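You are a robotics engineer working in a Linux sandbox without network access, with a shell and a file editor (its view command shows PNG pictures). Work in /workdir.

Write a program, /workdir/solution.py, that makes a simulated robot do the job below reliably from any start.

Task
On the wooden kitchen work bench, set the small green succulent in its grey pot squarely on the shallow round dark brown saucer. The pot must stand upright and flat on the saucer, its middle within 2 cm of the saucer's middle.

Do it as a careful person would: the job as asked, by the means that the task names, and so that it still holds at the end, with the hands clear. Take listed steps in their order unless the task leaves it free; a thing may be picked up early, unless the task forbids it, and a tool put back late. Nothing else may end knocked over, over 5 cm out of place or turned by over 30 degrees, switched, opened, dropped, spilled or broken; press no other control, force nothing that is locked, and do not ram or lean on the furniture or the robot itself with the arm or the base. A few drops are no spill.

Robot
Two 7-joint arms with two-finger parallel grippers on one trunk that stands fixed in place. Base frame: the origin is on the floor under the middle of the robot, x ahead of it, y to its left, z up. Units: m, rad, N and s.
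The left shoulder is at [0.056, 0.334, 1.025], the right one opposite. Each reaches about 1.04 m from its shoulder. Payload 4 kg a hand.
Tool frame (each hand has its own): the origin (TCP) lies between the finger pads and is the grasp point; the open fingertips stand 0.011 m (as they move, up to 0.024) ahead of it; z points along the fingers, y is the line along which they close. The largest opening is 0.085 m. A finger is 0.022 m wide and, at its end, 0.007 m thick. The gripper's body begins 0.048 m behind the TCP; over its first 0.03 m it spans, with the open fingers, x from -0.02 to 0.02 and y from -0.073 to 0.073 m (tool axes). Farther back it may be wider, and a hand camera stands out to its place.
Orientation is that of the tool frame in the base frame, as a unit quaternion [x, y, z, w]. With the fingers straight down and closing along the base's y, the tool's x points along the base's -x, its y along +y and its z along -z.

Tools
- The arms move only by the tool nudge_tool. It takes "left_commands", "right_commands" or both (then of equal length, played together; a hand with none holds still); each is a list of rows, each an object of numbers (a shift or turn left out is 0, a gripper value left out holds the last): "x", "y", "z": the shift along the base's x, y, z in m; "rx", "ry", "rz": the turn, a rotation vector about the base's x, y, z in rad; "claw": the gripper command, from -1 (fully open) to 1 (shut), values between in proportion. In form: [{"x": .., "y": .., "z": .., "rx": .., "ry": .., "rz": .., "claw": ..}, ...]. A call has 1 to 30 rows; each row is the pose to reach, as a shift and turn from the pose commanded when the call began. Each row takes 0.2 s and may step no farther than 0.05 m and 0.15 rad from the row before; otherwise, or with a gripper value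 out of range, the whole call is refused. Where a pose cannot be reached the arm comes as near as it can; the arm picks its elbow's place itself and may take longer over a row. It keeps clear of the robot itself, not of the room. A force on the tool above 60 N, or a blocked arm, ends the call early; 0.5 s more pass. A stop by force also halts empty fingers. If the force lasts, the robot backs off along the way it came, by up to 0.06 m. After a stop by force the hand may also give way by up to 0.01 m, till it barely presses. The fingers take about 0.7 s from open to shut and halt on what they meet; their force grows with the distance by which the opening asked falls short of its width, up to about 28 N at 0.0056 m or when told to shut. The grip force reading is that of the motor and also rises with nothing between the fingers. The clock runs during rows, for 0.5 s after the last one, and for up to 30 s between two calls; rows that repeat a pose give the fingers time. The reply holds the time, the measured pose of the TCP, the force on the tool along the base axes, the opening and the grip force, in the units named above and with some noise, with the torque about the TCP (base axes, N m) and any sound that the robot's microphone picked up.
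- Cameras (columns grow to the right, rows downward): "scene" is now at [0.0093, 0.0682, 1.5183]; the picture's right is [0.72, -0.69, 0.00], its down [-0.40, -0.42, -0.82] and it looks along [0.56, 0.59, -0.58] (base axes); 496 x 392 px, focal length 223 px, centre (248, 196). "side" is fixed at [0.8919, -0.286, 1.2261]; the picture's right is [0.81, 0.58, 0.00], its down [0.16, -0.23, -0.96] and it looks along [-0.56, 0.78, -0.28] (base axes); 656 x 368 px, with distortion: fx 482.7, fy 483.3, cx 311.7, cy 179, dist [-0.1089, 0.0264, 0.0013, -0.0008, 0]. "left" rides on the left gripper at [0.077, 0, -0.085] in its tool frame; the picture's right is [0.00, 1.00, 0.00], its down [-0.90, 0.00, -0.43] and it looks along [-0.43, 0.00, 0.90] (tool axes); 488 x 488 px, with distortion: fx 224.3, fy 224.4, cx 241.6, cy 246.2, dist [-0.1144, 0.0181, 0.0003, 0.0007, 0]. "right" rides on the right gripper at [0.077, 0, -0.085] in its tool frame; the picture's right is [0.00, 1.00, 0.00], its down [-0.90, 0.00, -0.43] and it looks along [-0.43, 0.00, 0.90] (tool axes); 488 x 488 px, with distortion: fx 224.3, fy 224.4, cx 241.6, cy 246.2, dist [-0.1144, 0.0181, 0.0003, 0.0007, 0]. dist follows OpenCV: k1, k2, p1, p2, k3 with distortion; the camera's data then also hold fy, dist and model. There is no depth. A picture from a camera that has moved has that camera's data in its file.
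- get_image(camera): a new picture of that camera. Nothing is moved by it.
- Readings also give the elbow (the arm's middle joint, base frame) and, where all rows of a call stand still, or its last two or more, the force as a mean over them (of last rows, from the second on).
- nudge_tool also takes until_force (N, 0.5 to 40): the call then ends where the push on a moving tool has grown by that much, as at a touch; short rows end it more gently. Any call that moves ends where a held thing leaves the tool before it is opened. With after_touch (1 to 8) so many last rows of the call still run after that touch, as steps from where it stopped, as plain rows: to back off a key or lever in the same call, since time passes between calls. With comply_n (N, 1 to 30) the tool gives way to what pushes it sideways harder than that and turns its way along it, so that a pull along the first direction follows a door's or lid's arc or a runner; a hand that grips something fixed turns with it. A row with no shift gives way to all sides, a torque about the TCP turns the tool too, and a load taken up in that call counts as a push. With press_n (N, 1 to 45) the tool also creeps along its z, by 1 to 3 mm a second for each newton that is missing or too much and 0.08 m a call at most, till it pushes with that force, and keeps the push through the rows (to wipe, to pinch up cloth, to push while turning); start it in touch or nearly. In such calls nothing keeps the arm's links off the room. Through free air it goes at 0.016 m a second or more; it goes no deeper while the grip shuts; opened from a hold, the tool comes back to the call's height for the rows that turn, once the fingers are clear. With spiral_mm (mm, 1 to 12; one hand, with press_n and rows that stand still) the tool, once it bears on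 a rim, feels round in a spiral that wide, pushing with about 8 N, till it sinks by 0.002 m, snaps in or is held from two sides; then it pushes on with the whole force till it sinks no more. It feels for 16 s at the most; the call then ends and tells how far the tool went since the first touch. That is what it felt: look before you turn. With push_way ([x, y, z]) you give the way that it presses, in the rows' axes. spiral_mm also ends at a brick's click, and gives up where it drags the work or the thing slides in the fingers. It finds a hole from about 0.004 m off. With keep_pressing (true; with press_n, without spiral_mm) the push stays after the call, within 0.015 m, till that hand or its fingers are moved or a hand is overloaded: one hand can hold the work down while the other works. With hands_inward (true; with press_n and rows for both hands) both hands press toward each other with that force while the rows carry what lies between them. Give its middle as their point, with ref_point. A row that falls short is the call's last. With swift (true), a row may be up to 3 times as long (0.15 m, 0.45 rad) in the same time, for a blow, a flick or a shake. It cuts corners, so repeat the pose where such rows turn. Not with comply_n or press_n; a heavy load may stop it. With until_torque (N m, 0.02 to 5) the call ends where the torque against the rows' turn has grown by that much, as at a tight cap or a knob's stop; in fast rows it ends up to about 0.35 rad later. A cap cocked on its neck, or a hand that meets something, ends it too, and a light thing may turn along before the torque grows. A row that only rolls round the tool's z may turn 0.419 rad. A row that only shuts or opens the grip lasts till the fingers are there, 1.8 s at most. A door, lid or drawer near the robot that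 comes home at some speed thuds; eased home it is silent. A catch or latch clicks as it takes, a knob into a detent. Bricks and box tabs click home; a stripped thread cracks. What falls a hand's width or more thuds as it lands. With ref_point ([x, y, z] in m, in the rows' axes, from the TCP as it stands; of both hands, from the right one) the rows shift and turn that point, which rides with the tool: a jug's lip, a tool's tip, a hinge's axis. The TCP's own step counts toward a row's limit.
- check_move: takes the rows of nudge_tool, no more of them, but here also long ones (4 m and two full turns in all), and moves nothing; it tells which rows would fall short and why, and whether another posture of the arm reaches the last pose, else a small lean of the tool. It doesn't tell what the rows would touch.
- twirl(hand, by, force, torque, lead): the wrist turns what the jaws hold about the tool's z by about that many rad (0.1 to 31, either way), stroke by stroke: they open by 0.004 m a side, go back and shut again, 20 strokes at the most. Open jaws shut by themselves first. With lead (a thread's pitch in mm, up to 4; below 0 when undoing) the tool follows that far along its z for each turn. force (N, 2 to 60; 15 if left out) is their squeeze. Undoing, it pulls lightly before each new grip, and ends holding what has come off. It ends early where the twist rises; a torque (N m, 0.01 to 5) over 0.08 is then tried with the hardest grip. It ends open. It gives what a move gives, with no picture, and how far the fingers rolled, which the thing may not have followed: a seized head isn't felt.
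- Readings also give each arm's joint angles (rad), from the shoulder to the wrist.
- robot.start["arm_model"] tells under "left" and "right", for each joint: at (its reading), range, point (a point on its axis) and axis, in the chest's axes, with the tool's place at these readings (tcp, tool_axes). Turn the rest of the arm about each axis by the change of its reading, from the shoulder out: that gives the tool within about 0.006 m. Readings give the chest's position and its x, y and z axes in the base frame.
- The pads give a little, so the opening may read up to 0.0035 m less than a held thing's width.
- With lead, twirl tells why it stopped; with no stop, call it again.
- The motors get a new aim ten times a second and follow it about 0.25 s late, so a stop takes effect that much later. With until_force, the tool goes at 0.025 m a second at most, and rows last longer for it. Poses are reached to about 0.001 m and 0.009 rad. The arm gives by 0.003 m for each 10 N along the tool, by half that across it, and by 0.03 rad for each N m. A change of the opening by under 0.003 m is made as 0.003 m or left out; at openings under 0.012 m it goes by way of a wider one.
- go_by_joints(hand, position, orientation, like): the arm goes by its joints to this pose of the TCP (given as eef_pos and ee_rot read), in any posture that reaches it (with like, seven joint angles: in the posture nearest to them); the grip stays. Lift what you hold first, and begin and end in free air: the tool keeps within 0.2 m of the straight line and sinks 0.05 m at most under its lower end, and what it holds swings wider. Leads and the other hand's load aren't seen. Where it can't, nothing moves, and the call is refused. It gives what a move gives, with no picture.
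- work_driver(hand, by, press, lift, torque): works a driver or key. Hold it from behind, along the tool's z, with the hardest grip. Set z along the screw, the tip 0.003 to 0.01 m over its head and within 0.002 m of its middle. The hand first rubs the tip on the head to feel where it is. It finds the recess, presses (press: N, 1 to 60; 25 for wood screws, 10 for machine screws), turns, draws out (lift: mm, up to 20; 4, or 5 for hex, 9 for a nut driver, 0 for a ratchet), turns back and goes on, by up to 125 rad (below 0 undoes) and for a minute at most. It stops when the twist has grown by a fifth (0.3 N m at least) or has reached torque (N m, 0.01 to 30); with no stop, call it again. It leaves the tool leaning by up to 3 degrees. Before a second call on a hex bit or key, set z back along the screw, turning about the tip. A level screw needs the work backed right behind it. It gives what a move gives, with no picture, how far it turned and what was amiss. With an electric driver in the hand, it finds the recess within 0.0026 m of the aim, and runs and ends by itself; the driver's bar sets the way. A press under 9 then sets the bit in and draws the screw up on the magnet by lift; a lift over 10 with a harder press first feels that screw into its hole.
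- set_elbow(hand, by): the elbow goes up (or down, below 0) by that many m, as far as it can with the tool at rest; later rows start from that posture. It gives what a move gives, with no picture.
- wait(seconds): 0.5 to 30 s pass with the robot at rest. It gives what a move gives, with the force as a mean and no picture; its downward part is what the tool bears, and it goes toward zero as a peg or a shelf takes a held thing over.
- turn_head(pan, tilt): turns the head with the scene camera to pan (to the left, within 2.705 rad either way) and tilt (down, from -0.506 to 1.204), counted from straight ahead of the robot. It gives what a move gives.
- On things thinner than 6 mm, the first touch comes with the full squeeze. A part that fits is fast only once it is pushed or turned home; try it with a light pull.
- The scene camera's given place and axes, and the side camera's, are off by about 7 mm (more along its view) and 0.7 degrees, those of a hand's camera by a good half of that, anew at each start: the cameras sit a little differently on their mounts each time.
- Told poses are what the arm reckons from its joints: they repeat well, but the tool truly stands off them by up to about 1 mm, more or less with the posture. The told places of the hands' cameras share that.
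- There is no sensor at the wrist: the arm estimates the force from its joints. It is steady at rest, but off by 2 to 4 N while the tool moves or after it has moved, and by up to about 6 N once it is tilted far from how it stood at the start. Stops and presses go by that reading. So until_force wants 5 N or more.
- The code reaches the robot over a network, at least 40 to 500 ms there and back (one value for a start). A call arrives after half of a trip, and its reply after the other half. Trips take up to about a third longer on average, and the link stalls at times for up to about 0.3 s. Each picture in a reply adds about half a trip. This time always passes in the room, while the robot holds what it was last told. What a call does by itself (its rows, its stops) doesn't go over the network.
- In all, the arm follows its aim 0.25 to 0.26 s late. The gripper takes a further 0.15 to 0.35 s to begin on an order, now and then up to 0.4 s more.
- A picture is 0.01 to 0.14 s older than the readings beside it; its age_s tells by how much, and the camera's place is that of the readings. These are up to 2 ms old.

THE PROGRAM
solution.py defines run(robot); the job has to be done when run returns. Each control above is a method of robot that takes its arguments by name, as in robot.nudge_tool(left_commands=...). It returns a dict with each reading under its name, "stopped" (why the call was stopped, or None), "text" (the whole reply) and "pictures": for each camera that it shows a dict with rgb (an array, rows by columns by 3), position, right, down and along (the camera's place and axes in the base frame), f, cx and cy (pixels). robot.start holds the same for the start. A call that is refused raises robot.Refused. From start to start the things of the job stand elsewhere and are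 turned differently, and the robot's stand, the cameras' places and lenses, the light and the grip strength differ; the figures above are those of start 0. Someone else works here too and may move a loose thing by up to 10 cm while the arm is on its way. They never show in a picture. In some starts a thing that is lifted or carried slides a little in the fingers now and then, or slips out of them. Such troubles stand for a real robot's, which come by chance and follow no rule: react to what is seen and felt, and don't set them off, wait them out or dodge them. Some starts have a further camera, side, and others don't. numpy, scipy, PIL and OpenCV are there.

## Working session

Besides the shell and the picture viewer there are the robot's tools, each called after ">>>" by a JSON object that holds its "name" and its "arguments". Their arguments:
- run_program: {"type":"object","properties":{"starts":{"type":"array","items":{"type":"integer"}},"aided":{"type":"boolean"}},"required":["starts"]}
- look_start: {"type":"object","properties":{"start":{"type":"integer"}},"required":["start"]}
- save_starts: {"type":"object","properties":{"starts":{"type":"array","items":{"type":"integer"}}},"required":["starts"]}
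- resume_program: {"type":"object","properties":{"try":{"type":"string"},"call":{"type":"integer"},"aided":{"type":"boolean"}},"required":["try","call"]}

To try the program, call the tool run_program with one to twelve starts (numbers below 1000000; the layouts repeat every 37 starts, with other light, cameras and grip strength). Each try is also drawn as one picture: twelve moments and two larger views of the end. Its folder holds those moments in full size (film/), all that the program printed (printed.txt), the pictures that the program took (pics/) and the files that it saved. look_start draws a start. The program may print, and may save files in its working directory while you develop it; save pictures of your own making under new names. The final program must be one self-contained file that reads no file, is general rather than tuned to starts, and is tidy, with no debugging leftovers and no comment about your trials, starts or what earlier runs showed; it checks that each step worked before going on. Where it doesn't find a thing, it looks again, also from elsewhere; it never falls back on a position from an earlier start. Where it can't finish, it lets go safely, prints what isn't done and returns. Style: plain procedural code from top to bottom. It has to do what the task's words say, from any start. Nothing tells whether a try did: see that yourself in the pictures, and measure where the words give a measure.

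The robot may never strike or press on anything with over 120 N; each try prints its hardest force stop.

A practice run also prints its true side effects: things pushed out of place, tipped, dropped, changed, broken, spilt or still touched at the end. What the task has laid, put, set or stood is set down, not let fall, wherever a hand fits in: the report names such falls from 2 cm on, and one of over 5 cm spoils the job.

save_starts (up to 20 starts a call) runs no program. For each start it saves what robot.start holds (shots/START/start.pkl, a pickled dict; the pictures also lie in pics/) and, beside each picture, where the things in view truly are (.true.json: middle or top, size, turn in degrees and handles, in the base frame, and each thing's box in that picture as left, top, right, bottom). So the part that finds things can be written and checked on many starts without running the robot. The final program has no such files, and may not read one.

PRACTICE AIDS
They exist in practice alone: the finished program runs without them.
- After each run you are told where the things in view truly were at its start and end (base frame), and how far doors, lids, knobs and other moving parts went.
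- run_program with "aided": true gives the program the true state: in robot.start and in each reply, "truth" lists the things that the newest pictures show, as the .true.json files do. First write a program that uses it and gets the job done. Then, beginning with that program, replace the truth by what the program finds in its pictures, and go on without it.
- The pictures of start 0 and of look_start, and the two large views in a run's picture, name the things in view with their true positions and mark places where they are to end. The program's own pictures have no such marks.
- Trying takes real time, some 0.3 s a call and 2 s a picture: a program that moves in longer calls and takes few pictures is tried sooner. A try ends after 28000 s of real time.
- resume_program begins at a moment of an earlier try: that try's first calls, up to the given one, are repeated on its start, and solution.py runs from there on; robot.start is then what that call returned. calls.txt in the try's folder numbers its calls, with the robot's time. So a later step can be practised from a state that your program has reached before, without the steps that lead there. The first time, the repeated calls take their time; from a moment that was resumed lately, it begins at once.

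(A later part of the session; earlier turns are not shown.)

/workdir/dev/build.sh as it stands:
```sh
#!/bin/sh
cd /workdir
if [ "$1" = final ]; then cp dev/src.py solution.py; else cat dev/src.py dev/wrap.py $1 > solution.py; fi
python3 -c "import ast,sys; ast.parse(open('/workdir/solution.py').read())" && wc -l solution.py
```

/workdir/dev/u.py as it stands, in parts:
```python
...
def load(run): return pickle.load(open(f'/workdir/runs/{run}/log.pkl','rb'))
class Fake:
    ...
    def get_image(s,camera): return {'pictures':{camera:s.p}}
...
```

View /tmp/ends.png

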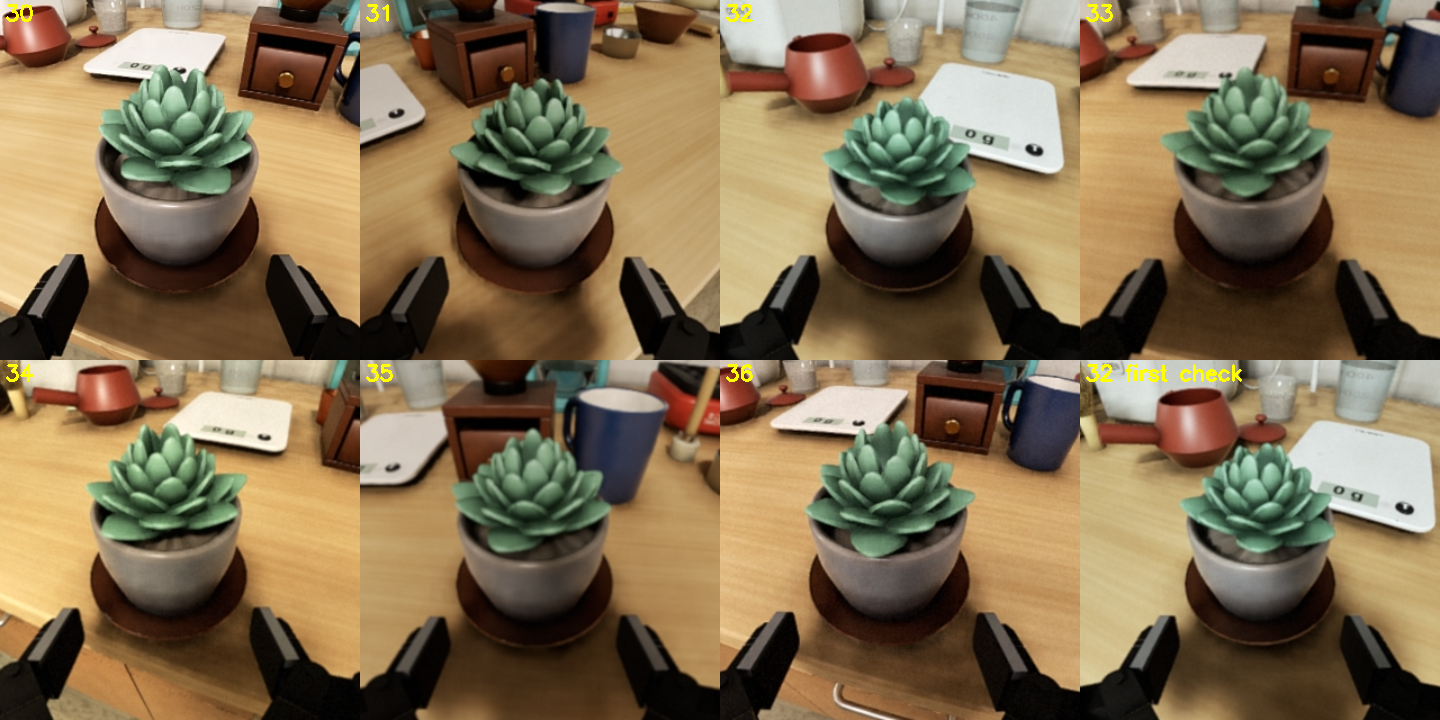

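```bash
cd /workdir && cp solution.py dev/final_v1.py && cat > solution.py <<'E'
def run(robot):
    r = robot.get_image(camera='left')
    for t in r.get('truth', []):
        if t['name'] in ('succulent', 'small dish'):
            print(t['name'], t['centre'], 'tilt', t['tilt'], t['foot_top_z'])
E
python3 - <<'E'
import glob,pickle,numpy as np
out=[]
for f in sorted(glob.glob('/workdir/runs/*/log.pkl')):
    try: L=pickle.load(open(f,'rb'))
    except Exception as e: continue
    seen=set()
    for e in L:
        if not isinstance(e,dict) or not e.get('pot') or not e.get('dish') or e.get('shut',True): continue
        p,d=e['pot'],e['dish']; o=np.hypot(*(np.array(p['centre'][:2])-d['centre'][:2]))
        k=(round(o*1000,1),p['tilt'],d['tilt'],p['foot_top_z'][0])
        if o<0.04 and k not in seen: seen.add(k); out.append(k+(f.split('/')[-2],))
out.sort()
print(len(out))
for k in out:
    if k[0]>1.5 or k[1]>0.3: print(k)
E
```

```text
41
(np.float64(0.0), 1, 0, 0.854, '008_start15')
(np.float64(0.0), 1, 0, 0.855, '007_start4')
(np.float64(0.0), 1, 0, 0.855, '012_start7')
(np.float64(0.0), 1, 0, 0.855, '017_start12')
(np.float64(0.0), 1, 0, 0.855, '017_start16')
(np.float64(0.0), 1, 0, 0.855, '017_start5')
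(np.float64(0.0), 1, 0, 0.855, '018_start5')
(np.float64(0.0), 1, 0, 0.855, '018_start7')
(np.float64(0.0), 1, 0, 0.855, '018_start9')
(np.float64(1.0), 1, 0, 0.855, '012_start9')
(np.float64(1.0), 1, 0, 0.855, '017_start7')
(np.float64(1.0), 6, 0, 0.852, '008_start15')
(np.float64(1.4), 1, 0, 0.855, '006_start12')
```

>>> {"name": "resume_program", "arguments": {"try": "021_start32", "call": 34, "aided": true}}

```text
start 32: the program ran to its end; ended at 64 s after 1 calls; force stops 0; side effects: none; picture: runs/022_start32/film.png
truly, at the start (base frame, m): succulent middle [0.908, 0.191, 0.902], turned 143.0 degrees; small dish middle [0.872, -0.019, 0.86], turned 102.0 degrees; coffee mill crank middle [0.79, -0.341, 1.039], turned to 0.0 degrees (shut 0.0, open 360.0); mug middle [0.751, -0.351, 0.895], turned -5.0 degrees; coffee mill hopper middle [0.835, -0.297, 0.969], turned -135.0 degrees
truly, at the end (base frame, m): succulent middle [0.874, -0.019, 0.908], turned 131.0 degrees; small dish middle [0.874, -0.019, 0.86], turned 102.0 degrees; kitchen scale tare button middle [0.897, -0.176, 0.869], slid to -0.0 (shut 0.0, open 0.002); kitchen scale middle [0.997, -0.198, 0.859], turned -135.0 degrees; third bench drawer middle [0.737, -0.203, 0.704], slid to 0.0 (shut 0.0, open 0.4); coffee mill drawer middle [0.827, -0.289, 0.882], slid to -0.0 (shut 0.0, open 0.065); teapot middle [1.115, 0.011, 0.887], turned 105.0 degrees; coffee mill middle [0.835, -0.297, 0.898], turned -135.0 degrees; coffee mill hopper middle [0.835, -0.297, 0.969], turned -135.0 degrees; second bench drawer middle [1.052, 0.112, 0.704], slid to 0.0 (shut 0.0, open 0.4); teapot lid middle [1.145, -0.123, 0.865], turned -45.0 degrees; mug middle [0.751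, -0.351, 0.895], turned -5.0 degrees; coffee mill crank middle [0.79, -0.341, 1.039], turned to 0.0 degrees (shut 0.0, open 360.0); egg steamer switch middle [0.292, -0.9, 0.91], slid to 0.0 (shut 0.0, open 0.01); coffee bean cup middle [0.948, -0.367, 0.875], turned -45.0 degrees; egg steamer cover middle [0.365, -0.973, 0.992], turned -135.0 degrees
truly, parts that move: coffee mill crank turns from 0 (shut) to 360 (open) degrees: 0 at the start, 0 to 0 on the way, 0 at the end; kitchen scale tare button slides from 0 (shut) to 2 (open) mm: -0 at the start, -0 to -0 on the way, -0 at the end; coffee mill drawer slides from 0 (shut) to 65 (open) mm: -0 at the start, -0 to -0 on the way, -0 at the end; second bench drawer slides from 0 (shut) to 400 (open) mm: 0 at the start, 0 to 0 on the way, 0 at the end; third bench drawer slides from 0 (shut) to 400 (open) mm: 0 at the start, 0 to 0 on the way, 0 at the end; egg steamer switch slides from 0 (shut) to 10 (open) mm: 0 at the start, 0 to 0 on the way, 0 at the end
succulent [0.874, -0.019, 0.908] tilt 1 [0.854, 0.962]
small dish [0.874, -0.019, 0.86] tilt 0 [0.85, 0.869]
```

```bash
cd /workdir && dev/build.sh final && md5sum solution.py dev/final_v1.py && grep -nE "PIC|> |measure_pot|STOP" runs/008_start15/trace.txt | tail -50 | cut -c1-190; cat runs/008_start15/printed.txt | tail; grep -h "leans by" runs/*/printed.txt | sed 's/.*stands \(.*\) mm.*by \(.*\) degrees.*/\2/' | sort -n | tr '\n' ' '
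```

```text
777 solution.py
a5150d6994d96e111851830bc0b3a3b1  solution.py
a5150d6994d96e111851830bc0b3a3b1  dev/final_v1.py
58:  36.6   PIC 8 left pot ([0.896, -0.022, 0.929], 0, 0.876) dish ([0.704, -0.135, 0.86], 0)
61:  40.1   PIC 9 left pot ([0.812, -0.077, 0.93], 0, 0.877) dish ([0.704, -0.135, 0.86], 0)
67:  42.1   PIC 10 left pot ([0.78, -0.096, 0.93], 0, 0.877) dish ([0.704, -0.135, 0.86], 0)
73:  44.0   PIC 11 left pot ([0.749, -0.116, 0.929], 0, 0.876) dish ([0.704, -0.135, 0.86], 0)
79:  46.0   PIC 12 left pot ([0.717, -0.137, 0.93], 1, 0.877) dish ([0.704, -0.135, 0.86], 0)
85:  47.4   PIC 13 left pot ([0.711, -0.141, 0.929], 0, 0.876) dish ([0.704, -0.135, 0.86], 0)
92:  48.9 > seat
93:  48.9   > lower
94:  51.7     nudge_tool 17 l [0.7047, -0.1272, 0.8978] F [1.4, -2.2, -3.5] gap 0.082 STOP stopped in row 11 (left hand): the force on the tool changed by as much as was asked; the    
97:  51.7 > let_go
100:  56.0 > inspect
101:  56.0   PIC 14 left pot ([0.704, -0.128, 0.91], 6, 0.852) dish ([0.704, -0.129, 0.86], 0)
108:  56.0   measure_pot ('err [-0.0, 4.5, 6.9]', '[5.1, 1.8]')
112:  56.0 > approach
116:  60.2   PIC 15 left pot ([0.704, -0.128, 0.91], 6, 0.852) dish ([0.704, -0.129, 0.86], 0)
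123:  60.2   measure_pot ('err [0.5, 4.5, 9.2]', '[5.5, 1.7]')
125:  62.8   PIC 16 left pot ([0.704, -0.128, 0.91], 6, 0.852) dish ([0.704, -0.129, 0.86], 0)
132:  62.8   measure_pot ('err [0.6, 4.4, 7.7]', '[5.5, 1.5]')
134:  64.7   PIC 17 left pot ([0.704, -0.128, 0.91], 6, 0.852) dish ([0.704, -0.129, 0.86], 0)
141:  64.7   measure_pot ('err [1.0, 4.1, 6.1]', '[5.4, 1.8]')
143:  67.3   PIC 18 left pot ([0.704, -0.128, 0.91], 6, 0.852) dish ([0.704, -0.129, 0.86], 0)
150:  67.3   measure_pot ('err [0.5, 4.0, 6.4]', '[5.3, 1.9]')
152:  69.7   PIC 19 left pot ([0.704, -0.128, 0.91], 6, 0.852) dish ([0.704, -0.129, 0.86], 0)
159:  69.7   measure_pot ('err [-0.2, 4.5, 7.0]', '[5.1, 1.7]')
161:  69.7 > inspect
162:  69.7   PIC 20 left pot ([0.704, -0.128, 0.91], 6, 0.852) dish ([0.704, -0.129, 0.86], 0)
169:  69.7   measure_pot ('err [-0.3, 4.5, 6.7]', '[5.2, 1.8]')
173:  69.7 > take_pot
176:  76.0   PIC 21 left pot ([0.704, -0.128, 0.91], 5, 0.853) dish ([0.705, -0.129, 0.86], 0)
179:  76.0 > carry
181:  77.7   PIC 22 left pot ([0.704, -0.128, 0.928], 5, 0.871) dish ([0.705, -0.129, 0.86], 0)
187:  79.0   PIC 23 left pot ([0.714, -0.139, 0.928], 6, 0.871) dish ([0.705, -0.129, 0.86], 0)
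190:  79.0 > put_aside
191:  79.0   > lower
192:  81.9     nudge_tool 17 l [0.7091, -0.1348, 0.8999] F [3.8, 1.8, -3.2] gap 0.082 STOP stopped in row 11 (left hand): the force on the tool changed by as much as was asked; the    
194:  81.9 > let_go
197:  86.0 > approach
201:  90.0   PIC 24 left pot ([0.705, -0.13, 0.908], 1, 0.854) dish ([0.705, -0.13, 0.86], 0)
208:  90.0   measure_pot ('err [1.4, 1.5, 7.6]', '[1.4, -0.7]')
210:  92.6   PIC 25 left pot ([0.705, -0.13, 0.908], 1, 0.854) dish ([0.705, -0.13, 0.86], 0)
217:  92.6   measure_pot ('err [2.0, 1.3, 4.5]', '[1.0, -1.2]')
219:  94.4   PIC 26 left pot ([0.705, -0.13, 0.908], 1, 0.854) dish ([0.705, -0.13, 0.86], 0)
226:  94.4   measure_pot ('err [2.3, 0.9, 3.4]', '[0.8, -1.0]')
228:  97.1   PIC 27 left pot ([0.705, -0.13, 0.908], 1, 0.854) dish ([0.705, -0.13, 0.86], 0)
235:  97.1   measure_pot ('err [2.4, 0.8, 2.1]', '[0.9, -0.9]')
237:  99.5   PIC 28 left pot ([0.705, -0.13, 0.908], 1, 0.854) dish ([0.705, -0.13, 0.86], 0)
244:  99.5   measure_pot ('err [2.2, 0.9, 2.6]', '[0.7, -1.0]')
246:  99.5 > inspect
247:  99.5   PIC 29 left pot ([0.705, -0.13, 0.908], 1, 0.854) dish ([0.705, -0.13, 0.86], 0)
254:  99.5   measure_pot ('err [2.2, 0.9, 2.7]', '[0.8, -1.1]')
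FAULTS [('misplace', 0.0, 0.007), ('misplace', 0.016, 0.0)]
The pot stands 6.2 mm from the saucer's middle and leans by 5.4 degrees.
The pot stands 6.3 mm from the saucer's middle and leans by 5.5 degrees.
The pot stands 0.7 mm from the saucer's middle and leans by 1.3 degrees.
Done: the pot stands flat in the middle of the saucer.
t 102.8 cpu 4 pics 30
0.0 0.2 0.2 0.2 0.3 0.3 0.4 0.4 0.4 0.4 0.5 0.5 0.5 0.5 0.5 0.5 0.5 0.6 0.6 0.6 0.6 0.6 0.6 0.7 0.7 0.7 0.7 0.8 0.8 0.8 0.8 0.8 0.8 0.8 0.9 0.9 0.9 0.9 0.9 0.9 1.0 1.0 1.0 1.0 1.0 1.0 1.1 1.1 1.1 1.1 1.2 1.2 1.2 1.3 1.3 1.4 1.4 1.4 1.5 1.5 1.6 1.7 1.8 2.1 3.0 5.4 5.5 
```

>>> {"name": "run_program", "arguments": {"starts": [370001,481004,592005,703007,814008,925009,111012,222013,333015,444016,555024,666032]}}

```text
start 370001: the program ran to its end; ended at 76 s after 37 calls; force stops 0; side effects: none; picture: runs/023_start370001/film.png
truly, at the start (base frame, m): succulent middle [0.534, 0.681, 0.902], turned -71.0 degrees; small dish middle [0.504, 0.409, 0.86], turned 29.0 degrees; kitchen scale tare button middle [0.709, 0.56, 0.869], slid to -0.0 (shut 0.0, open 0.002); coffee mill hopper middle [0.75, 0.43, 0.969], turned -90.0 degrees; coffee mill drawer middle [0.739, 0.43, 0.882], slid to -0.0 (shut 0.0, open 0.065); coffee mill crank middle [0.75, 0.367, 1.039], turned to 0.0 degrees (shut 0.0, open 360.0); coffee mill middle [0.75, 0.43, 0.898], turned -90.0 degrees; kitchen scale middle [0.795, 0.615, 0.859], turned -90.0 degrees; teapot middle [0.731, 0.846, 0.887], turned 150.0 degrees; mug middle [0.729, 0.332, 0.895], turned 40.0 degrees; fourth bench drawer middle [0.615, -0.018, 0.704], slid to 0.0 (shut 0.0, open 0.4); third bench drawer middle [0.615, 0.427, 0.704], slid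 to 0.0 (shut 0.0, open 0.4); sesame mortar middle [0.77, -0.01, 0.882], turned 0.0 degrees; oil pot middle [0.74, 0.16, 0.868], turned 0.0 degrees
truly, at the end (base frame, m): succulent middle [0.505, 0.408, 0.908], turned -110.0 degrees; small dish middle [0.505, 0.408, 0.86], turned 29.0 degrees; coffee mill crank middle [0.75, 0.367, 1.039], turned to 0.0 degrees (shut 0.0, open 360.0); coffee mill hopper middle [0.75, 0.43, 0.969], turned -90.0 degrees; kitchen scale tare button middle [0.709, 0.56, 0.869], slid to -0.0 (shut 0.0, open 0.002); coffee mill drawer middle [0.739, 0.43, 0.882], slid to -0.0 (shut 0.0, open 0.065); coffee mill middle [0.75, 0.43, 0.898], turned -90.0 degrees; mug middle [0.729, 0.332, 0.895], turned 40.0 degrees; third bench drawer middle [0.615, 0.427, 0.704], slid to 0.0 (shut 0.0, open 0.4)
truly, parts that move: kitchen scale tare button slides from 0 (shut) to 2 (open) mm: -0 at the start, -0 to -0 on the way, -0 at the end; coffee mill drawer slides from 0 (shut) to 65 (open) mm: -0 at the start, -0 to -0 on the way, -0 at the end; coffee mill crank turns from 0 (shut) to 360 (open) degrees: 0 at the start, 0 to 0 on the way, 0 at the end; fourth bench drawer slides from 0 (shut) to 400 (open) mm: 0 at the start, 0 to 0 on the way, 0 at the end; third bench drawer slides from 0 (shut) to 400 (open) mm: 0 at the start, 0 to 0 on the way, 0 at the end; second bench drawer slides from 0 (shut) to 400 (open) mm: 0 at the start, 0 to 0 on the way, 0 at the end
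The pot stands 0.3 mm from the saucer's middle and leans by 1.0 degrees.
Done: the pot stands flat in the middle of the saucer.

start 481004: the program ran to its end; ended at 289 s after 148 calls; force stops 0; side effects: none; picture: runs/023_start481004/film.png
truly, at the start (base frame, m): succulent middle [0.935, 0.102, 0.902], turned 82.0 degrees; small dish middle [0.683, -0.135, 0.86], turned 67.0 degrees; coffee mill crank middle [0.825, -0.306, 1.039], turned to 0.0 degrees (shut 0.0, open 360.0); mug middle [0.786, -0.316, 0.895], turned -5.0 degrees; oil pot middle [0.672, -0.445, 0.868], turned -45.0 degrees
truly, at the end (base frame, m): succulent middle [0.665, -0.15, 0.908], turned 67.0 degrees; small dish middle [0.665, -0.15, 0.86], turned 61.0 degrees; coffee mill crank middle [0.825, -0.306, 1.039], turned to 0.0 degrees (shut 0.0, open 360.0); mug middle [0.786, -0.316, 0.895], turned -5.0 degrees; coffee mill hopper middle [0.87, -0.261, 0.969], turned -135.0 degrees; egg steamer switch middle [0.328, -0.865, 0.91], slid to 0.0 (shut 0.0, open 0.01); coffee mill drawer middle [0.862, -0.253, 0.882], slid to -0.0 (shut 0.0, open 0.065); coffee mill middle [0.87, -0.261, 0.898], turned -135.0 degrees; egg steamer cover middle [0.401, -0.937, 0.992], turned -135.0 degrees; kitchen scale tare button middle [0.933, -0.14, 0.869], slid to -0.0 (shut 0.0, open 0.002); oil pot middle [0.672, -0.445, 0.868], turned -45.0 degrees; third bench drawer middle [0.773, -0.168, 0.704], slid to 0.0 (shut 0.0, open 0.4)
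truly, parts that move: coffee mill crank turns from 0 (shut) to 360 (open) degrees: 0 at the start, 0 to 0 on the way, 0 at the end; takoyaki plate switch slides from 0 (shut) to 10 (open) mm: 0 at the start, 0 to 0 on the way, 0 at the end; coffee mill drawer slides from 0 (shut) to 65 (open) mm: -0 at the start, -0 to -0 on the way, -0 at the end; kitchen scale tare button slides from 0 (shut) to 2 (open) mm: -0 at the start, -0 to -0 on the way, -0 at the end; third bench drawer slides from 0 (shut) to 400 (open) mm: 0 at the start, 0 to 0 on the way, 0 at the end; second bench drawer slides from 0 (shut) to 400 (open) mm: 0 at the start, 0 to 0 on the way, 0 at the end; rice cooker cook button slides from 0 (shut) to 2 (open) mm: -0 at the start, -0 to -0 on the way, -0 at the end; rice cooker lid release button slides from 0 (shut) to 2 (open) mm: -0 at the start, -0 to -0 on the way, -0 at the end
The pot has slid in the fingers.
The pot has slid in the fingers.
The pot has slid in the fingers.
The pot has slid in the fingers.
The pot has slid in the fingers.
The pot stands 0.8 mm from the saucer's middle and leans by 0.9 degrees.
Done: the pot stands flat in the middle of the saucer.

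start 592005: the program ran to its end; ended at 96 s after 48 calls; force stops 0; side effects: none; picture: runs/023_start592005/film.png
truly, at the start (base frame, m): succulent middle [0.989, 0.191, 0.902], turned -61.0 degrees; small dish middle [0.735, -0.079, 0.86], turned 37.0 degrees; coffee mill crank middle [0.79, -0.341, 1.039], turned to 0.0 degrees (shut 0.0, open 360.0); mug middle [0.751, -0.351, 0.895], turned -5.0 degrees
truly, at the end (base frame, m): succulent middle [0.736, -0.08, 0.908], turned -76.0 degrees; small dish middle [0.736, -0.08, 0.86], turned 37.0 degrees; coffee mill crank middle [0.79, -0.341, 1.039], turned to 0.0 degrees (shut 0.0, open 360.0); coffee mill hopper middle [0.835, -0.297, 0.969], turned -135.0 degrees; kitchen scale tare button middle [0.897, -0.176, 0.869], slid to -0.0 (shut 0.0, open 0.002); egg steamer switch middle [0.292, -0.9, 0.91], slid to 0.0 (shut 0.0, open 0.01); coffee mill drawer middle [0.827, -0.289, 0.882], slid to -0.0 (shut 0.0, open 0.065); coffee mill middle [0.835, -0.297, 0.898], turned -135.0 degrees; mug middle [0.751, -0.351, 0.895], turned -5.0 degrees; egg steamer cover middle [0.365, -0.973, 0.992], turned -135.0 degrees; third bench drawer middle [0.737, -0.203, 0.704], slid to 0.0 (shut 0.0, open 0.4)
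truly, parts that move: coffee mill crank turns from 0 (shut) to 360 (open) degrees: 0 at the start, 0 to 0 on the way, 0 at the end; takoyaki plate switch slides from 0 (shut) to 10 (open) mm: 0 at the start, 0 to 0 on the way, 0 at the end; kitchen scale tare button slides from 0 (shut) to 2 (open) mm: -0 at the start, -0 to -0 on the way, -0 at the end; coffee mill drawer slides from 0 (shut) to 65 (open) mm: -0 at the start, -0 to -0 on the way, -0 at the end; third bench drawer slides from 0 (shut) to 400 (open) mm: 0 at the start, 0 to 0 on the way, 0 at the end; second bench drawer slides from 0 (shut) to 400 (open) mm: 0 at the start, 0 to 0 on the way, 0 at the end; rice cooker cook button slides from 0 (shut) to 2 (open) mm: -0 at the start, -0 to -0 on the way, -0 at the end; rice cooker lid release button slides from 0 (shut) to 2 (open) mm: -0 at the start, -0 to -0 on the way, -0 at the end
The arm does not lift the pot here.
The pot stands 1.4 mm from the saucer's middle and leans by 1.3 degrees.
Done: the pot stands flat in the middle of the saucer.

start 703007: the program ran to its end; ended at 75 s after 37 calls; force stops 0; side effects: none; picture: runs/023_start703007/film.png
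truly, at the start (base frame, m): succulent middle [0.969, 0.061, 0.902], turned 114.0 degrees; small dish middle [0.785, -0.007, 0.86], turned 20.0 degrees; coffee mill crank middle [0.79, -0.412, 1.039], turned to 0.0 degrees (shut 0.0, open 360.0)
truly, at the end (base frame, m): succulent middle [0.783, -0.006, 0.908], turned 106.0 degrees; small dish middle [0.784, -0.006, 0.86], turned 19.0 degrees; kitchen scale tare button middle [0.897, -0.246, 0.869], slid to -0.0 (shut 0.0, open 0.002); egg steamer switch middle [0.292, -0.971, 0.91], slid to 0.0 (shut 0.0, open 0.01)
truly, parts that move: coffee mill crank turns from 0 (shut) to 360 (open) degrees: 0 at the start, 0 to 0 on the way, 0 at the end; kitchen scale tare button slides from 0 (shut) to 2 (open) mm: -0 at the start, -0 to -0 on the way, -0 at the end; second bench drawer slides from 0 (shut) to 400 (open) mm: 0 at the start, 0 to 0 on the way, 0 at the end; rice cooker cook button slides from 0 (shut) to 2 (open) mm: -0 at the start, -0 to -0 on the way, -0 at the end; rice cooker lid release button slides from 0 (shut) to 2 (open) mm: -0 at the start, -0 to -0 on the way, -0 at the end; rice cooker menu button slides from 0 (shut) to 2 (open) mm: -0 at the start, -0 to -0 on the way, -0 at the end; third bench drawer slides from 0 (shut) to 400 (open) mm: 0 at the start, 0 to 0 on the way, 0 at the end; rice cooker cancel button slides from 0 (shut) to 2 (open) mm: -0 at the start, -0 to -0 on the way, -0 at the end
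The pot stands 1.1 mm from the saucer's middle and leans by 1.4 degrees.
Done: the pot stands flat in the middle of the saucer.

start 814008: the program ran to its end; ended at 80 s after 41 calls; force stops 0; side effects: none; picture: runs/023_start814008/film.png
truly, at the start (base frame, m): succulent middle [0.95, 0.116, 0.902], turned -74.0 degrees; small dish middle [0.594, -0.182, 0.86], turned -164.0 degrees; coffee mill crank middle [0.79, -0.341, 1.039], turned to 0.0 degrees (shut 0.0, open 360.0); mug middle [0.751, -0.351, 0.895], turned -5.0 degrees; oil pot middle [0.637, -0.481, 0.868], turned -45.0 degrees
truly, at the end (base frame, m): succulent middle [0.594, -0.184, 0.908], turned -104.0 degrees; small dish middle [0.594, -0.183, 0.86], turned -164.0 degrees; coffee mill crank middle [0.79, -0.341, 1.039], turned to 0.0 degrees (shut 0.0, open 360.0); mug middle [0.751, -0.351, 0.895], turned -5.0 degrees; coffee mill hopper middle [0.835, -0.297, 0.969], turned -135.0 degrees; egg steamer cover middle [0.365, -0.973, 0.992], turned -135.0 degrees; coffee mill drawer middle [0.827, -0.289, 0.882], slid to -0.0 (shut 0.0, open 0.065); coffee mill middle [0.835, -0.297, 0.898], turned -135.0 degrees
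truly, parts that move: coffee mill crank turns from 0 (shut) to 360 (open) degrees: 0 at the start, 0 to 0 on the way, 0 at the end; takoyaki plate switch slides from 0 (shut) to 10 (open) mm: 0 at the start, 0 to 0 on the way, 0 at the end; coffee mill drawer slides from 0 (shut) to 65 (open) mm: -0 at the start, -0 to -0 on the way, -0 at the end; kitchen scale tare button slides from 0 (shut) to 2 (open) mm: -0 at the start, -0 to -0 on the way, -0 at the end; second bench drawer slides from 0 (shut) to 400 (open) mm: 0 at the start, 0 to 0 on the way, 0 at the end; third bench drawer slides from 0 (shut) to 400 (open) mm: 0 at the start, 0 to 0 on the way, 0 at the end; rice cooker cook button slides from 0 (shut) to 2 (open) mm: -0 at the start, -0 to -0 on the way, -0 at the end; rice cooker lid release button slides from 0 (shut) to 2 (open) mm: -0 at the start, -0 to -0 on the way, -0 at the end
The pot stands 0.8 mm from the saucer's middle and leans by 0.5 degrees.
Done: the pot stands flat in the middle of the saucer.

start 925009: the program ran to its end; ended at 92 s after 46 calls; force stops 0; side effects: none; picture: runs/023_start925009/film.png
truly, at the start (base frame, m): succulent middle [1.008, 0.21, 0.902], turned 41.0 degrees; small dish middle [0.726, -0.17, 0.86], turned 133.0 degrees
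truly, at the end (base frame, m): succulent middle [0.727, -0.171, 0.908], turned 20.0 degrees; small dish middle [0.727, -0.171, 0.86], turned 133.0 degrees; coffee mill crank middle [0.825, -0.377, 1.039], turned to 0.0 degrees (shut 0.0, open 360.0); coffee mill hopper middle [0.87, -0.332, 0.969], turned -135.0 degrees; mug middle [0.786, -0.387, 0.895], turned -5.0 degrees; coffee mill drawer middle [0.862, -0.324, 0.882], slid to -0.0 (shut 0.0, open 0.065); kitchen scale tare button middle [0.933, -0.211, 0.869], slid to -0.0 (shut 0.0, open 0.002); coffee mill middle [0.87, -0.332, 0.898], turned -135.0 degrees; egg steamer switch middle [0.327, -0.936, 0.91], slid to 0.0 (shut 0.0, open 0.01); third bench drawer middle [0.773, -0.239, 0.704], slid to 0.0 (shut 0.0, open 0.4)
truly, parts that move: coffee mill crank turns from 0 (shut) to 360 (open) degrees: 0 at the start, 0 to 0 on the way, 0 at the end; coffee mill drawer slides from 0 (shut) to 65 (open) mm: -0 at the start, -0 to -0 on the way, -0 at the end; third bench drawer slides from 0 (shut) to 400 (open) mm: 0 at the start, 0 to 0 on the way, 0 at the end; kitchen scale tare button slides from 0 (shut) to 2 (open) mm: -0 at the start, -0 to -0 on the way, -0 at the end; second bench drawer slides from 0 (shut) to 400 (open) mm: 0 at the start, 0 to 0 on the way, 0 at the end; rice cooker lid release button slides from 0 (shut) to 2 (open) mm: -0 at the start, -0 to -0 on the way, -0 at the end; rice cooker cook button slides from 0 (shut) to 2 (open) mm: -0 at the start, -0 to -0 on the way, -0 at the end; rice cooker menu button slides from 0 (shut) to 2 (open) mm: -0 at the start, -0 to -0 on the way, -0 at the end
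The pot stands 0.2 mm from the saucer's middle and leans by 1.1 degrees.
Done: the pot stands flat in the middle of the saucer.

start 111012: the program ran to its end; ended at 129 s after 56 calls; force stops 0; side effects: none; picture: runs/023_start111012/film.png
truly, at the start (base frame, m): succulent middle [0.441, 0.492, 0.902], turned -119.0 degrees; small dish middle [0.511, 0.336, 0.86], turned 73.0 degrees; coffee mill crank middle [0.75, 0.317, 1.039], turned to 0.0 degrees (shut 0.0, open 360.0); coffee mill hopper middle [0.75, 0.38, 0.969], turned -90.0 degrees; kitchen scale tare button middle [0.709, 0.51, 0.869], slid to -0.0 (shut 0.0, open 0.002); coffee mill drawer middle [0.739, 0.38, 0.882], slid to -0.0 (shut 0.0, open 0.065); coffee mill middle [0.75, 0.38, 0.898], turned -90.0 degrees
truly, at the end (base frame, m): succulent middle [0.51, 0.337, 0.908], turned -126.0 degrees; small dish middle [0.51, 0.337, 0.86], turned 73.0 degrees; coffee mill crank middle [0.75, 0.317, 1.039], turned to 0.0 degrees (shut 0.0, open 360.0); coffee mill hopper middle [0.75, 0.38, 0.969], turned -90.0 degrees; kitchen scale tare button middle [0.709, 0.51, 0.869], slid to -0.0 (shut 0.0, open 0.002); coffee mill drawer middle [0.739, 0.38, 0.882], slid to -0.0 (shut 0.0, open 0.065); coffee mill middle [0.75, 0.38, 0.898], turned -90.0 degrees; mug middle [0.729, 0.282, 0.895], turned 40.0 degrees; third bench drawer middle [0.615, 0.377, 0.704], slid to 0.0 (shut 0.0, open 0.4)
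truly, parts that move: coffee mill crank turns from 0 (shut) to 360 (open) degrees: 0 at the start, 0 to 0 on the way, 0 at the end; kitchen scale tare button slides from 0 (shut) to 2 (open) mm: -0 at the start, -0 to -0 on the way, -0 at the end; coffee mill drawer slides from 0 (shut) to 65 (open) mm: -0 at the start, -0 to -0 on the way, -0 at the end; third bench drawer slides from 0 (shut) to 400 (open) mm: 0 at the start, 0 to 0 on the way, 0 at the end; ice shaver crank turns from 0 (shut) to 360 (open) degrees: 0 at the start, 0 to 0 on the way, 0 at the end; ice shaver lid turns from 0 (shut) to 80 (open) degrees: -0 at the start, -0 to -0 on the way, -0 at the end; second bench drawer slides from 0 (shut) to 400 (open) mm: 0 at the start, 0 to 0 on the way, 0 at the end
The saucer is not where it was thought to be; looking again.
The pot stands 0.7 mm from the saucer's middle and leans by 1.0 degrees.
Done: the pot stands flat in the middle of the saucer.

start 222013: the program ran to its end; ended at 65 s after 35 calls; force stops 0; side effects: none; picture: runs/023_start222013/film.png
truly, at the start (base frame, m): succulent middle [0.822, -0.085, 0.902], turned -15.0 degrees; small dish middle [0.637, -0.167, 0.86], turned -81.0 degrees; coffee mill crank middle [0.79, -0.341, 1.039], turned to 0.0 degrees (shut 0.0, open 360.0); oil pot middle [0.637, -0.481, 0.868], turned -45.0 degrees; mug middle [0.751, -0.351, 0.895], turned -5.0 degrees
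truly, at the end (base frame, m): succulent middle [0.638, -0.168, 0.908], turned -26.0 degrees; small dish middle [0.638, -0.168, 0.86], turned -81.0 degrees; coffee mill crank middle [0.79, -0.341, 1.039], turned to 0.0 degrees (shut 0.0, open 360.0); coffee mill hopper middle [0.835, -0.297, 0.969], turned -135.0 degrees; mug middle [0.751, -0.351, 0.895], turned -5.0 degrees; egg steamer switch middle [0.292, -0.9, 0.91], slid to 0.0 (shut 0.0, open 0.01); coffee mill drawer middle [0.827, -0.289, 0.882], slid to -0.0 (shut 0.0, open 0.065); coffee mill middle [0.835, -0.297, 0.898], turned -135.0 degrees; egg steamer cover middle [0.365, -0.973, 0.992], turned -135.0 degrees; kitchen scale tare button middle [0.897, -0.176, 0.869], slid to -0.0 (shut 0.0, open 0.002); third bench drawer middle [0.737, -0.203, 0.704], slid to 0.0 (shut 0.0, open 0.4)
truly, parts that move: coffee mill crank turns from 0 (shut) to 360 (open) degrees: 0 at the start, 0 to 0 on the way, 0 at the end; takoyaki plate switch slides from 0 (shut) to 10 (open) mm: 0 at the start, 0 to 0 on the way, 0 at the end; coffee mill drawer slides from 0 (shut) to 65 (open) mm: -0 at the start, -0 to -0 on the way, -0 at the end; kitchen scale tare button slides from 0 (shut) to 2 (open) mm: -0 at the start, -0 to -0 on the way, -0 at the end; third bench drawer slides from 0 (shut) to 400 (open) mm: 0 at the start, 0 to 0 on the way, 0 at the end; second bench drawer slides from 0 (shut) to 400 (open) mm: 0 at the start, 0 to 0 on the way, 0 at the end; egg steamer switch slides from 0 (shut) to 10 (open) mm: 0 at the start, 0 to 0 on the way, 0 at the end
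The pot stands 0.7 mm from the saucer's middle and leans by 1.4 degrees.
Done: the pot stands flat in the middle of the saucer.

start 333015: the program ran to its end; ended at 73 s after 37 calls; force stops 0; side effects: none; picture: runs/023_start333015/film.png
truly, at the start (base frame, m): succulent middle [0.895, -0.022, 0.902], turned -156.0 degrees; small dish middle [0.704, -0.135, 0.86], turned 129.0 degrees
truly, at the end (base frame, m): succulent middle [0.705, -0.136, 0.908], turned -170.0 degrees; small dish middle [0.705, -0.136, 0.86], turned 129.0 degrees; coffee mill crank middle [0.861, -0.341, 1.039], turned to 0.0 degrees (shut 0.0, open 360.0); coffee mill hopper middle [0.905, -0.297, 0.969], turned -135.0 degrees; mug middle [0.821, -0.351, 0.895], turned -5.0 degrees; egg steamer switch middle [0.363, -0.9, 0.91], slid to 0.0 (shut 0.0, open 0.01); coffee mill drawer middle [0.897, -0.289, 0.882], slid to -0.0 (shut 0.0, open 0.065); coffee mill middle [0.905, -0.297, 0.898], turned -135.0 degrees; kitchen scale tare button middle [0.968, -0.176, 0.869], slid to -0.0 (shut 0.0, open 0.002)
truly, parts that move: coffee mill crank turns from 0 (shut) to 360 (open) degrees: 0 at the start, 0 to 0 on the way, 0 at the end; coffee mill drawer slides from 0 (shut) to 65 (open) mm: -0 at the start, -0 to -0 on the way, -0 at the end; kitchen scale tare button slides from 0 (shut) to 2 (open) mm: -0 at the start, -0 to -0 on the way, -0 at the end; third bench drawer slides from 0 (shut) to 400 (open) mm: 0 at the start, 0 to 0 on the way, 0 at the end; second bench drawer slides from 0 (shut) to 400 (open) mm: 0 at the start, 0 to 0 on the way, 0 at the end; egg steamer switch slides from 0 (shut) to 10 (open) mm: 0 at the start, 0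 to 0 on the way, 0 at the end
The pot stands 0.3 mm from the saucer's middle and leans by 0.9 degrees.
Done: the pot stands flat in the middle of the saucer.

start 444016: the program ran to its end; ended at 95 s after 54 calls; force stops 0; side effects: none; picture: runs/023_start444016/film.png
truly, at the start (base frame, m): succulent middle [0.827, 0.081, 0.902], turned 152.0 degrees; small dish middle [0.842, -0.087, 0.86], turned 32.0 degrees; coffee mill crank middle [0.79, -0.341, 1.039], turned to 0.0 degrees (shut 0.0, open 360.0); mug middle [0.751, -0.351, 0.895], turned -5.0 degrees; oil pot middle [0.637, -0.481, 0.868], turned -45.0 degrees
truly, at the end (base frame, m): succulent middle [0.843, -0.087, 0.908], turned 144.0 degrees; small dish middle [0.843, -0.087, 0.86], turned 32.0 degrees; coffee mill hopper middle [0.835, -0.297, 0.969], turned -135.0 degrees; coffee mill crank middle [0.79, -0.341, 1.039], turned to 0.0 degrees (shut 0.0, open 360.0); coffee mill drawer middle [0.827, -0.289, 0.882], slid to -0.0 (shut 0.0, open 0.065); coffee mill middle [0.835, -0.297, 0.898], turned -135.0 degrees; mug middle [0.751, -0.351, 0.895], turned -5.0 degrees; egg steamer switch middle [0.292, -0.9, 0.91], slid to 0.0 (shut 0.0, open 0.01); kitchen scale middle [0.997, -0.198, 0.859], turned -135.0 degrees; egg steamer cover middle [0.365, -0.973, 0.992], turned -135.0 degrees; third bench drawer middle [0.737, -0.203, 0.704], slid to 0.0 (shut 0.0, open 0.4); teapot middle [1.115, 0.011, 0.887], turned 105.0 degrees; coffee bean cup middle [0.948, -0.367, 0.875], turned -45.0 degrees
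truly, parts that move: coffee mill crank turns from 0 (shut) to 360 (open) degrees: 0 at the start, 0 to 0 on the way, 0 at the end; takoyaki plate switch slides from 0 (shut) to 10 (open) mm: 0 at the start, 0 to 0 on the way, 0 at the end; kitchen scale tare button slides from 0 (shut) to 2 (open) mm: -0 at the start, -0 to -0 on the way, -0 at the end; coffee mill drawer slides from 0 (shut) to 65 (open) mm: -0 at the start, -0 to -0 on the way, -0 at the end; third bench drawer slides from 0 (shut) to 400 (open) mm: 0 at the start, 0 to 0 on the way, 0 at the end; second bench drawer slides from 0 (shut) to 400 (open) mm: 0 at the start, 0 to 0 on the way, 0 at the end; egg steamer switch slides from 0 (shut) to 10 (open) mm: 0 at the start, 0 to 0 on the way, 0 at the end
The pot has slid in the fingers.
The pot stands 0.8 mm from the saucer's middle and leans by 0.5 degrees.
Done: the pot stands flat in the middle of the saucer.

start 555024: the program ran to its end; ended at 83 s after 44 calls; force stops 0; side effects: none; picture: runs/023_start555024/film.png
truly, at the start (base frame, m): succulent middle [1.009, 0.124, 0.902], turned -115.0 degrees; small dish middle [0.67, -0.221, 0.86], turned 44.0 degrees
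truly, at the end (base frame, m): succulent middle [0.671, -0.222, 0.908], turned -145.0 degrees; small dish middle [0.671, -0.223, 0.86], turned 44.0 degrees; coffee mill crank middle [0.79, -0.412, 1.039], turned to 0.0 degrees (shut 0.0, open 360.0); coffee mill hopper middle [0.835, -0.367, 0.969], turned -135.0 degrees; mug middle [0.751, -0.422, 0.895], turned -5.0 degrees; coffee mill drawer middle [0.827, -0.359, 0.882], slid to -0.0 (shut 0.0, open 0.065); coffee mill middle [0.835, -0.367, 0.898], turned -135.0 degrees; kitchen scale tare button middle [0.897, -0.246, 0.869], slid to -0.0 (shut 0.0, open 0.002); egg steamer switch middle [0.292, -0.971, 0.91], slid to 0.0 (shut 0.0, open 0.01); third bench drawer middle [0.737, -0.274, 0.704], slid to 0.0 (shut 0.0, open 0.4)
truly, parts that move: coffee mill crank turns from 0 (shut) to 360 (open) degrees: 0 at the start, 0 to 0 on the way, 0 at the end; coffee mill drawer slides from 0 (shut) to 65 (open) mm: -0 at the start, -0 to -0 on the way, -0 at the end; third bench drawer slides from 0 (shut) to 400 (open) mm: 0 at the start, 0 to 0 on the way, 0 at the end; kitchen scale tare button slides from 0 (shut) to 2 (open) mm: -0 at the start, -0 to -0 on the way, -0 at the end; second bench drawer slides from 0 (shut) to 400 (open) mm: 0 at the start, 0 to 0 on the way, 0 at the end; rice cooker cook button slides from 0 (shut) to 2 (open) mm: -0 at the start, -0 to -0 on the way, -0 at the end; rice cooker lid release button slides from 0 (shut) to 2 (open) mm: -0 at the start, -0 to -0 on the way, -0 at the end; rice cooker menu button slides from 0 (shut) to 2 (open) mm: -0 at the start, -0 to -0 on the way, -0 at the end
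The arm does not lift the pot here.
The pot stands 0.5 mm from the saucer's middle and leans by 0.4 degrees.
Done: the pot stands flat in the middle of the saucer.

start 666032: the program ran to its end; ended at 64 s after 35 calls; force stops 0; side effects: none; picture: runs/023_start666032/film.png
truly, at the start (base frame, m): succulent middle [0.908, 0.191, 0.902], turned 142.0 degrees; small dish middle [0.872, -0.019, 0.86], turned 102.0 degrees
truly, at the end (base frame, m): succulent middle [0.874, -0.019, 0.908], turned 131.0 degrees; small dish middle [0.874, -0.019, 0.86], turned 102.0 degrees; kitchen scale tare button middle [0.897, -0.176, 0.869], slid to -0.0 (shut 0.0, open 0.002); coffee mill hopper middle [0.834, -0.297, 0.969], turned -135.0 degrees; coffee mill crank middle [0.79, -0.341, 1.039], turned to 0.0 degrees (shut 0.0, open 360.0); egg steamer switch middle [0.292, -0.9, 0.91], slid to 0.0 (shut 0.0, open 0.01); coffee mill drawer middle [0.826, -0.289, 0.882], slid to -0.0 (shut 0.0, open 0.065); coffee mill middle [0.834, -0.297, 0.898], turned -135.0 degrees; kitchen scale middle [0.997, -0.198, 0.859], turned -135.0 degrees; teapot middle [1.115, 0.011, 0.887], turned 105.0 degrees; egg steamer cover middle [0.365, -0.973, 0.992], turned -135.0 degrees; mug middle [0.75, -0.352, 0.895], turned -5.0 degrees; third bench drawer middle [0.737, -0.203, 0.704], slid to 0.0 (shut 0.0, open 0.4)
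truly, parts that move: coffee mill crank turns from 0 (shut) to 360 (open) degrees: 0 at the start, 0 to 0 on the way, 0 at the end; takoyaki plate switch slides from 0 (shut) to 10 (open) mm: 0 at the start, 0 to 0 on the way, 0 at the end; kitchen scale tare button slides from 0 (shut) to 2 (open) mm: -0 at the start, -0 to -0 on the way, -0 at the end; coffee mill drawer slides from 0 (shut) to 65 (open) mm: -0 at the start, -0 to -0 on the way, -0 at the end; third bench drawer slides from 0 (shut) to 400 (open) mm: 0 at the start, 0 to 0 on the way, 0 at the end; second bench drawer slides from 0 (shut) to 400 (open) mm: 0 at the start, 0 to 0 on the way, 0 at the end; rice cooker lid release button slides from 0 (shut) to 2 (open) mm: -0 at the start, -0 to -0 on the way, -0 at the end; rice cooker cook button slides from 0 (shut) to 2 (open) mm: -0 at the start, -0 to -0 on the way, -0 at the end
The pot stands 0.5 mm from the saucer's middle and leans by 0.8 degrees.
Done: the pot stands flat in the middle of the saucer.
```

```bash
cd /workdir && python3 - <<'E'
import glob,cv2,numpy as np,json,os
def mont(run,fs,cols,out,sz):
    ims=[]
    for f in fs:
        im=cv2.resize(cv2.imread(f),(sz,sz)); cv2.putText(im,os.path.basename(f)[:-4],(3,14),0,0.45,(0,255,255),1); ims.append(im)
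    while len(ims)%cols: ims.append(np.zeros_like(ims[0]))
    cv2.imwrite(out,np.vstack([np.hstack(ims[i:i+cols]) for i in range(0,len(ims),cols)]))
fs=sorted(glob.glob('runs/023_start481004/pics/*.png')); fs=[f for f in fs if '000_' not in f]
print(len(fs))
low=[]
for f in fs:
    j=json.load(open(f[:-4]+'.json')); p=j.get('position')
    if p[2]<1.0: low.append(f); print(os.path.basename(f),np.round(p,3).tolist(),end=' | ')
mont('',low,8,'/tmp/a.png',190)
fs=sorted(glob.glob('runs/023_start111012/pics/*.png')); fs=[f for f in fs if '000_' not in f][:8]
mont('',fs,4,'/tmp/b.png',380)
E
```

```text
56
025_left.png [0.886, 0.115, 0.992] | 052_left.png [0.819, 0.048, 0.992] | 084_left.png [0.782, 0.021, 0.992] | 107_left.png [0.782, 0.021, 0.994] | 139_left.png [0.783, 0.021, 0.992] | 163_left.png [0.716, -0.047, 0.992] | 179_left.png [0.574, -0.085, 0.997] | 
```

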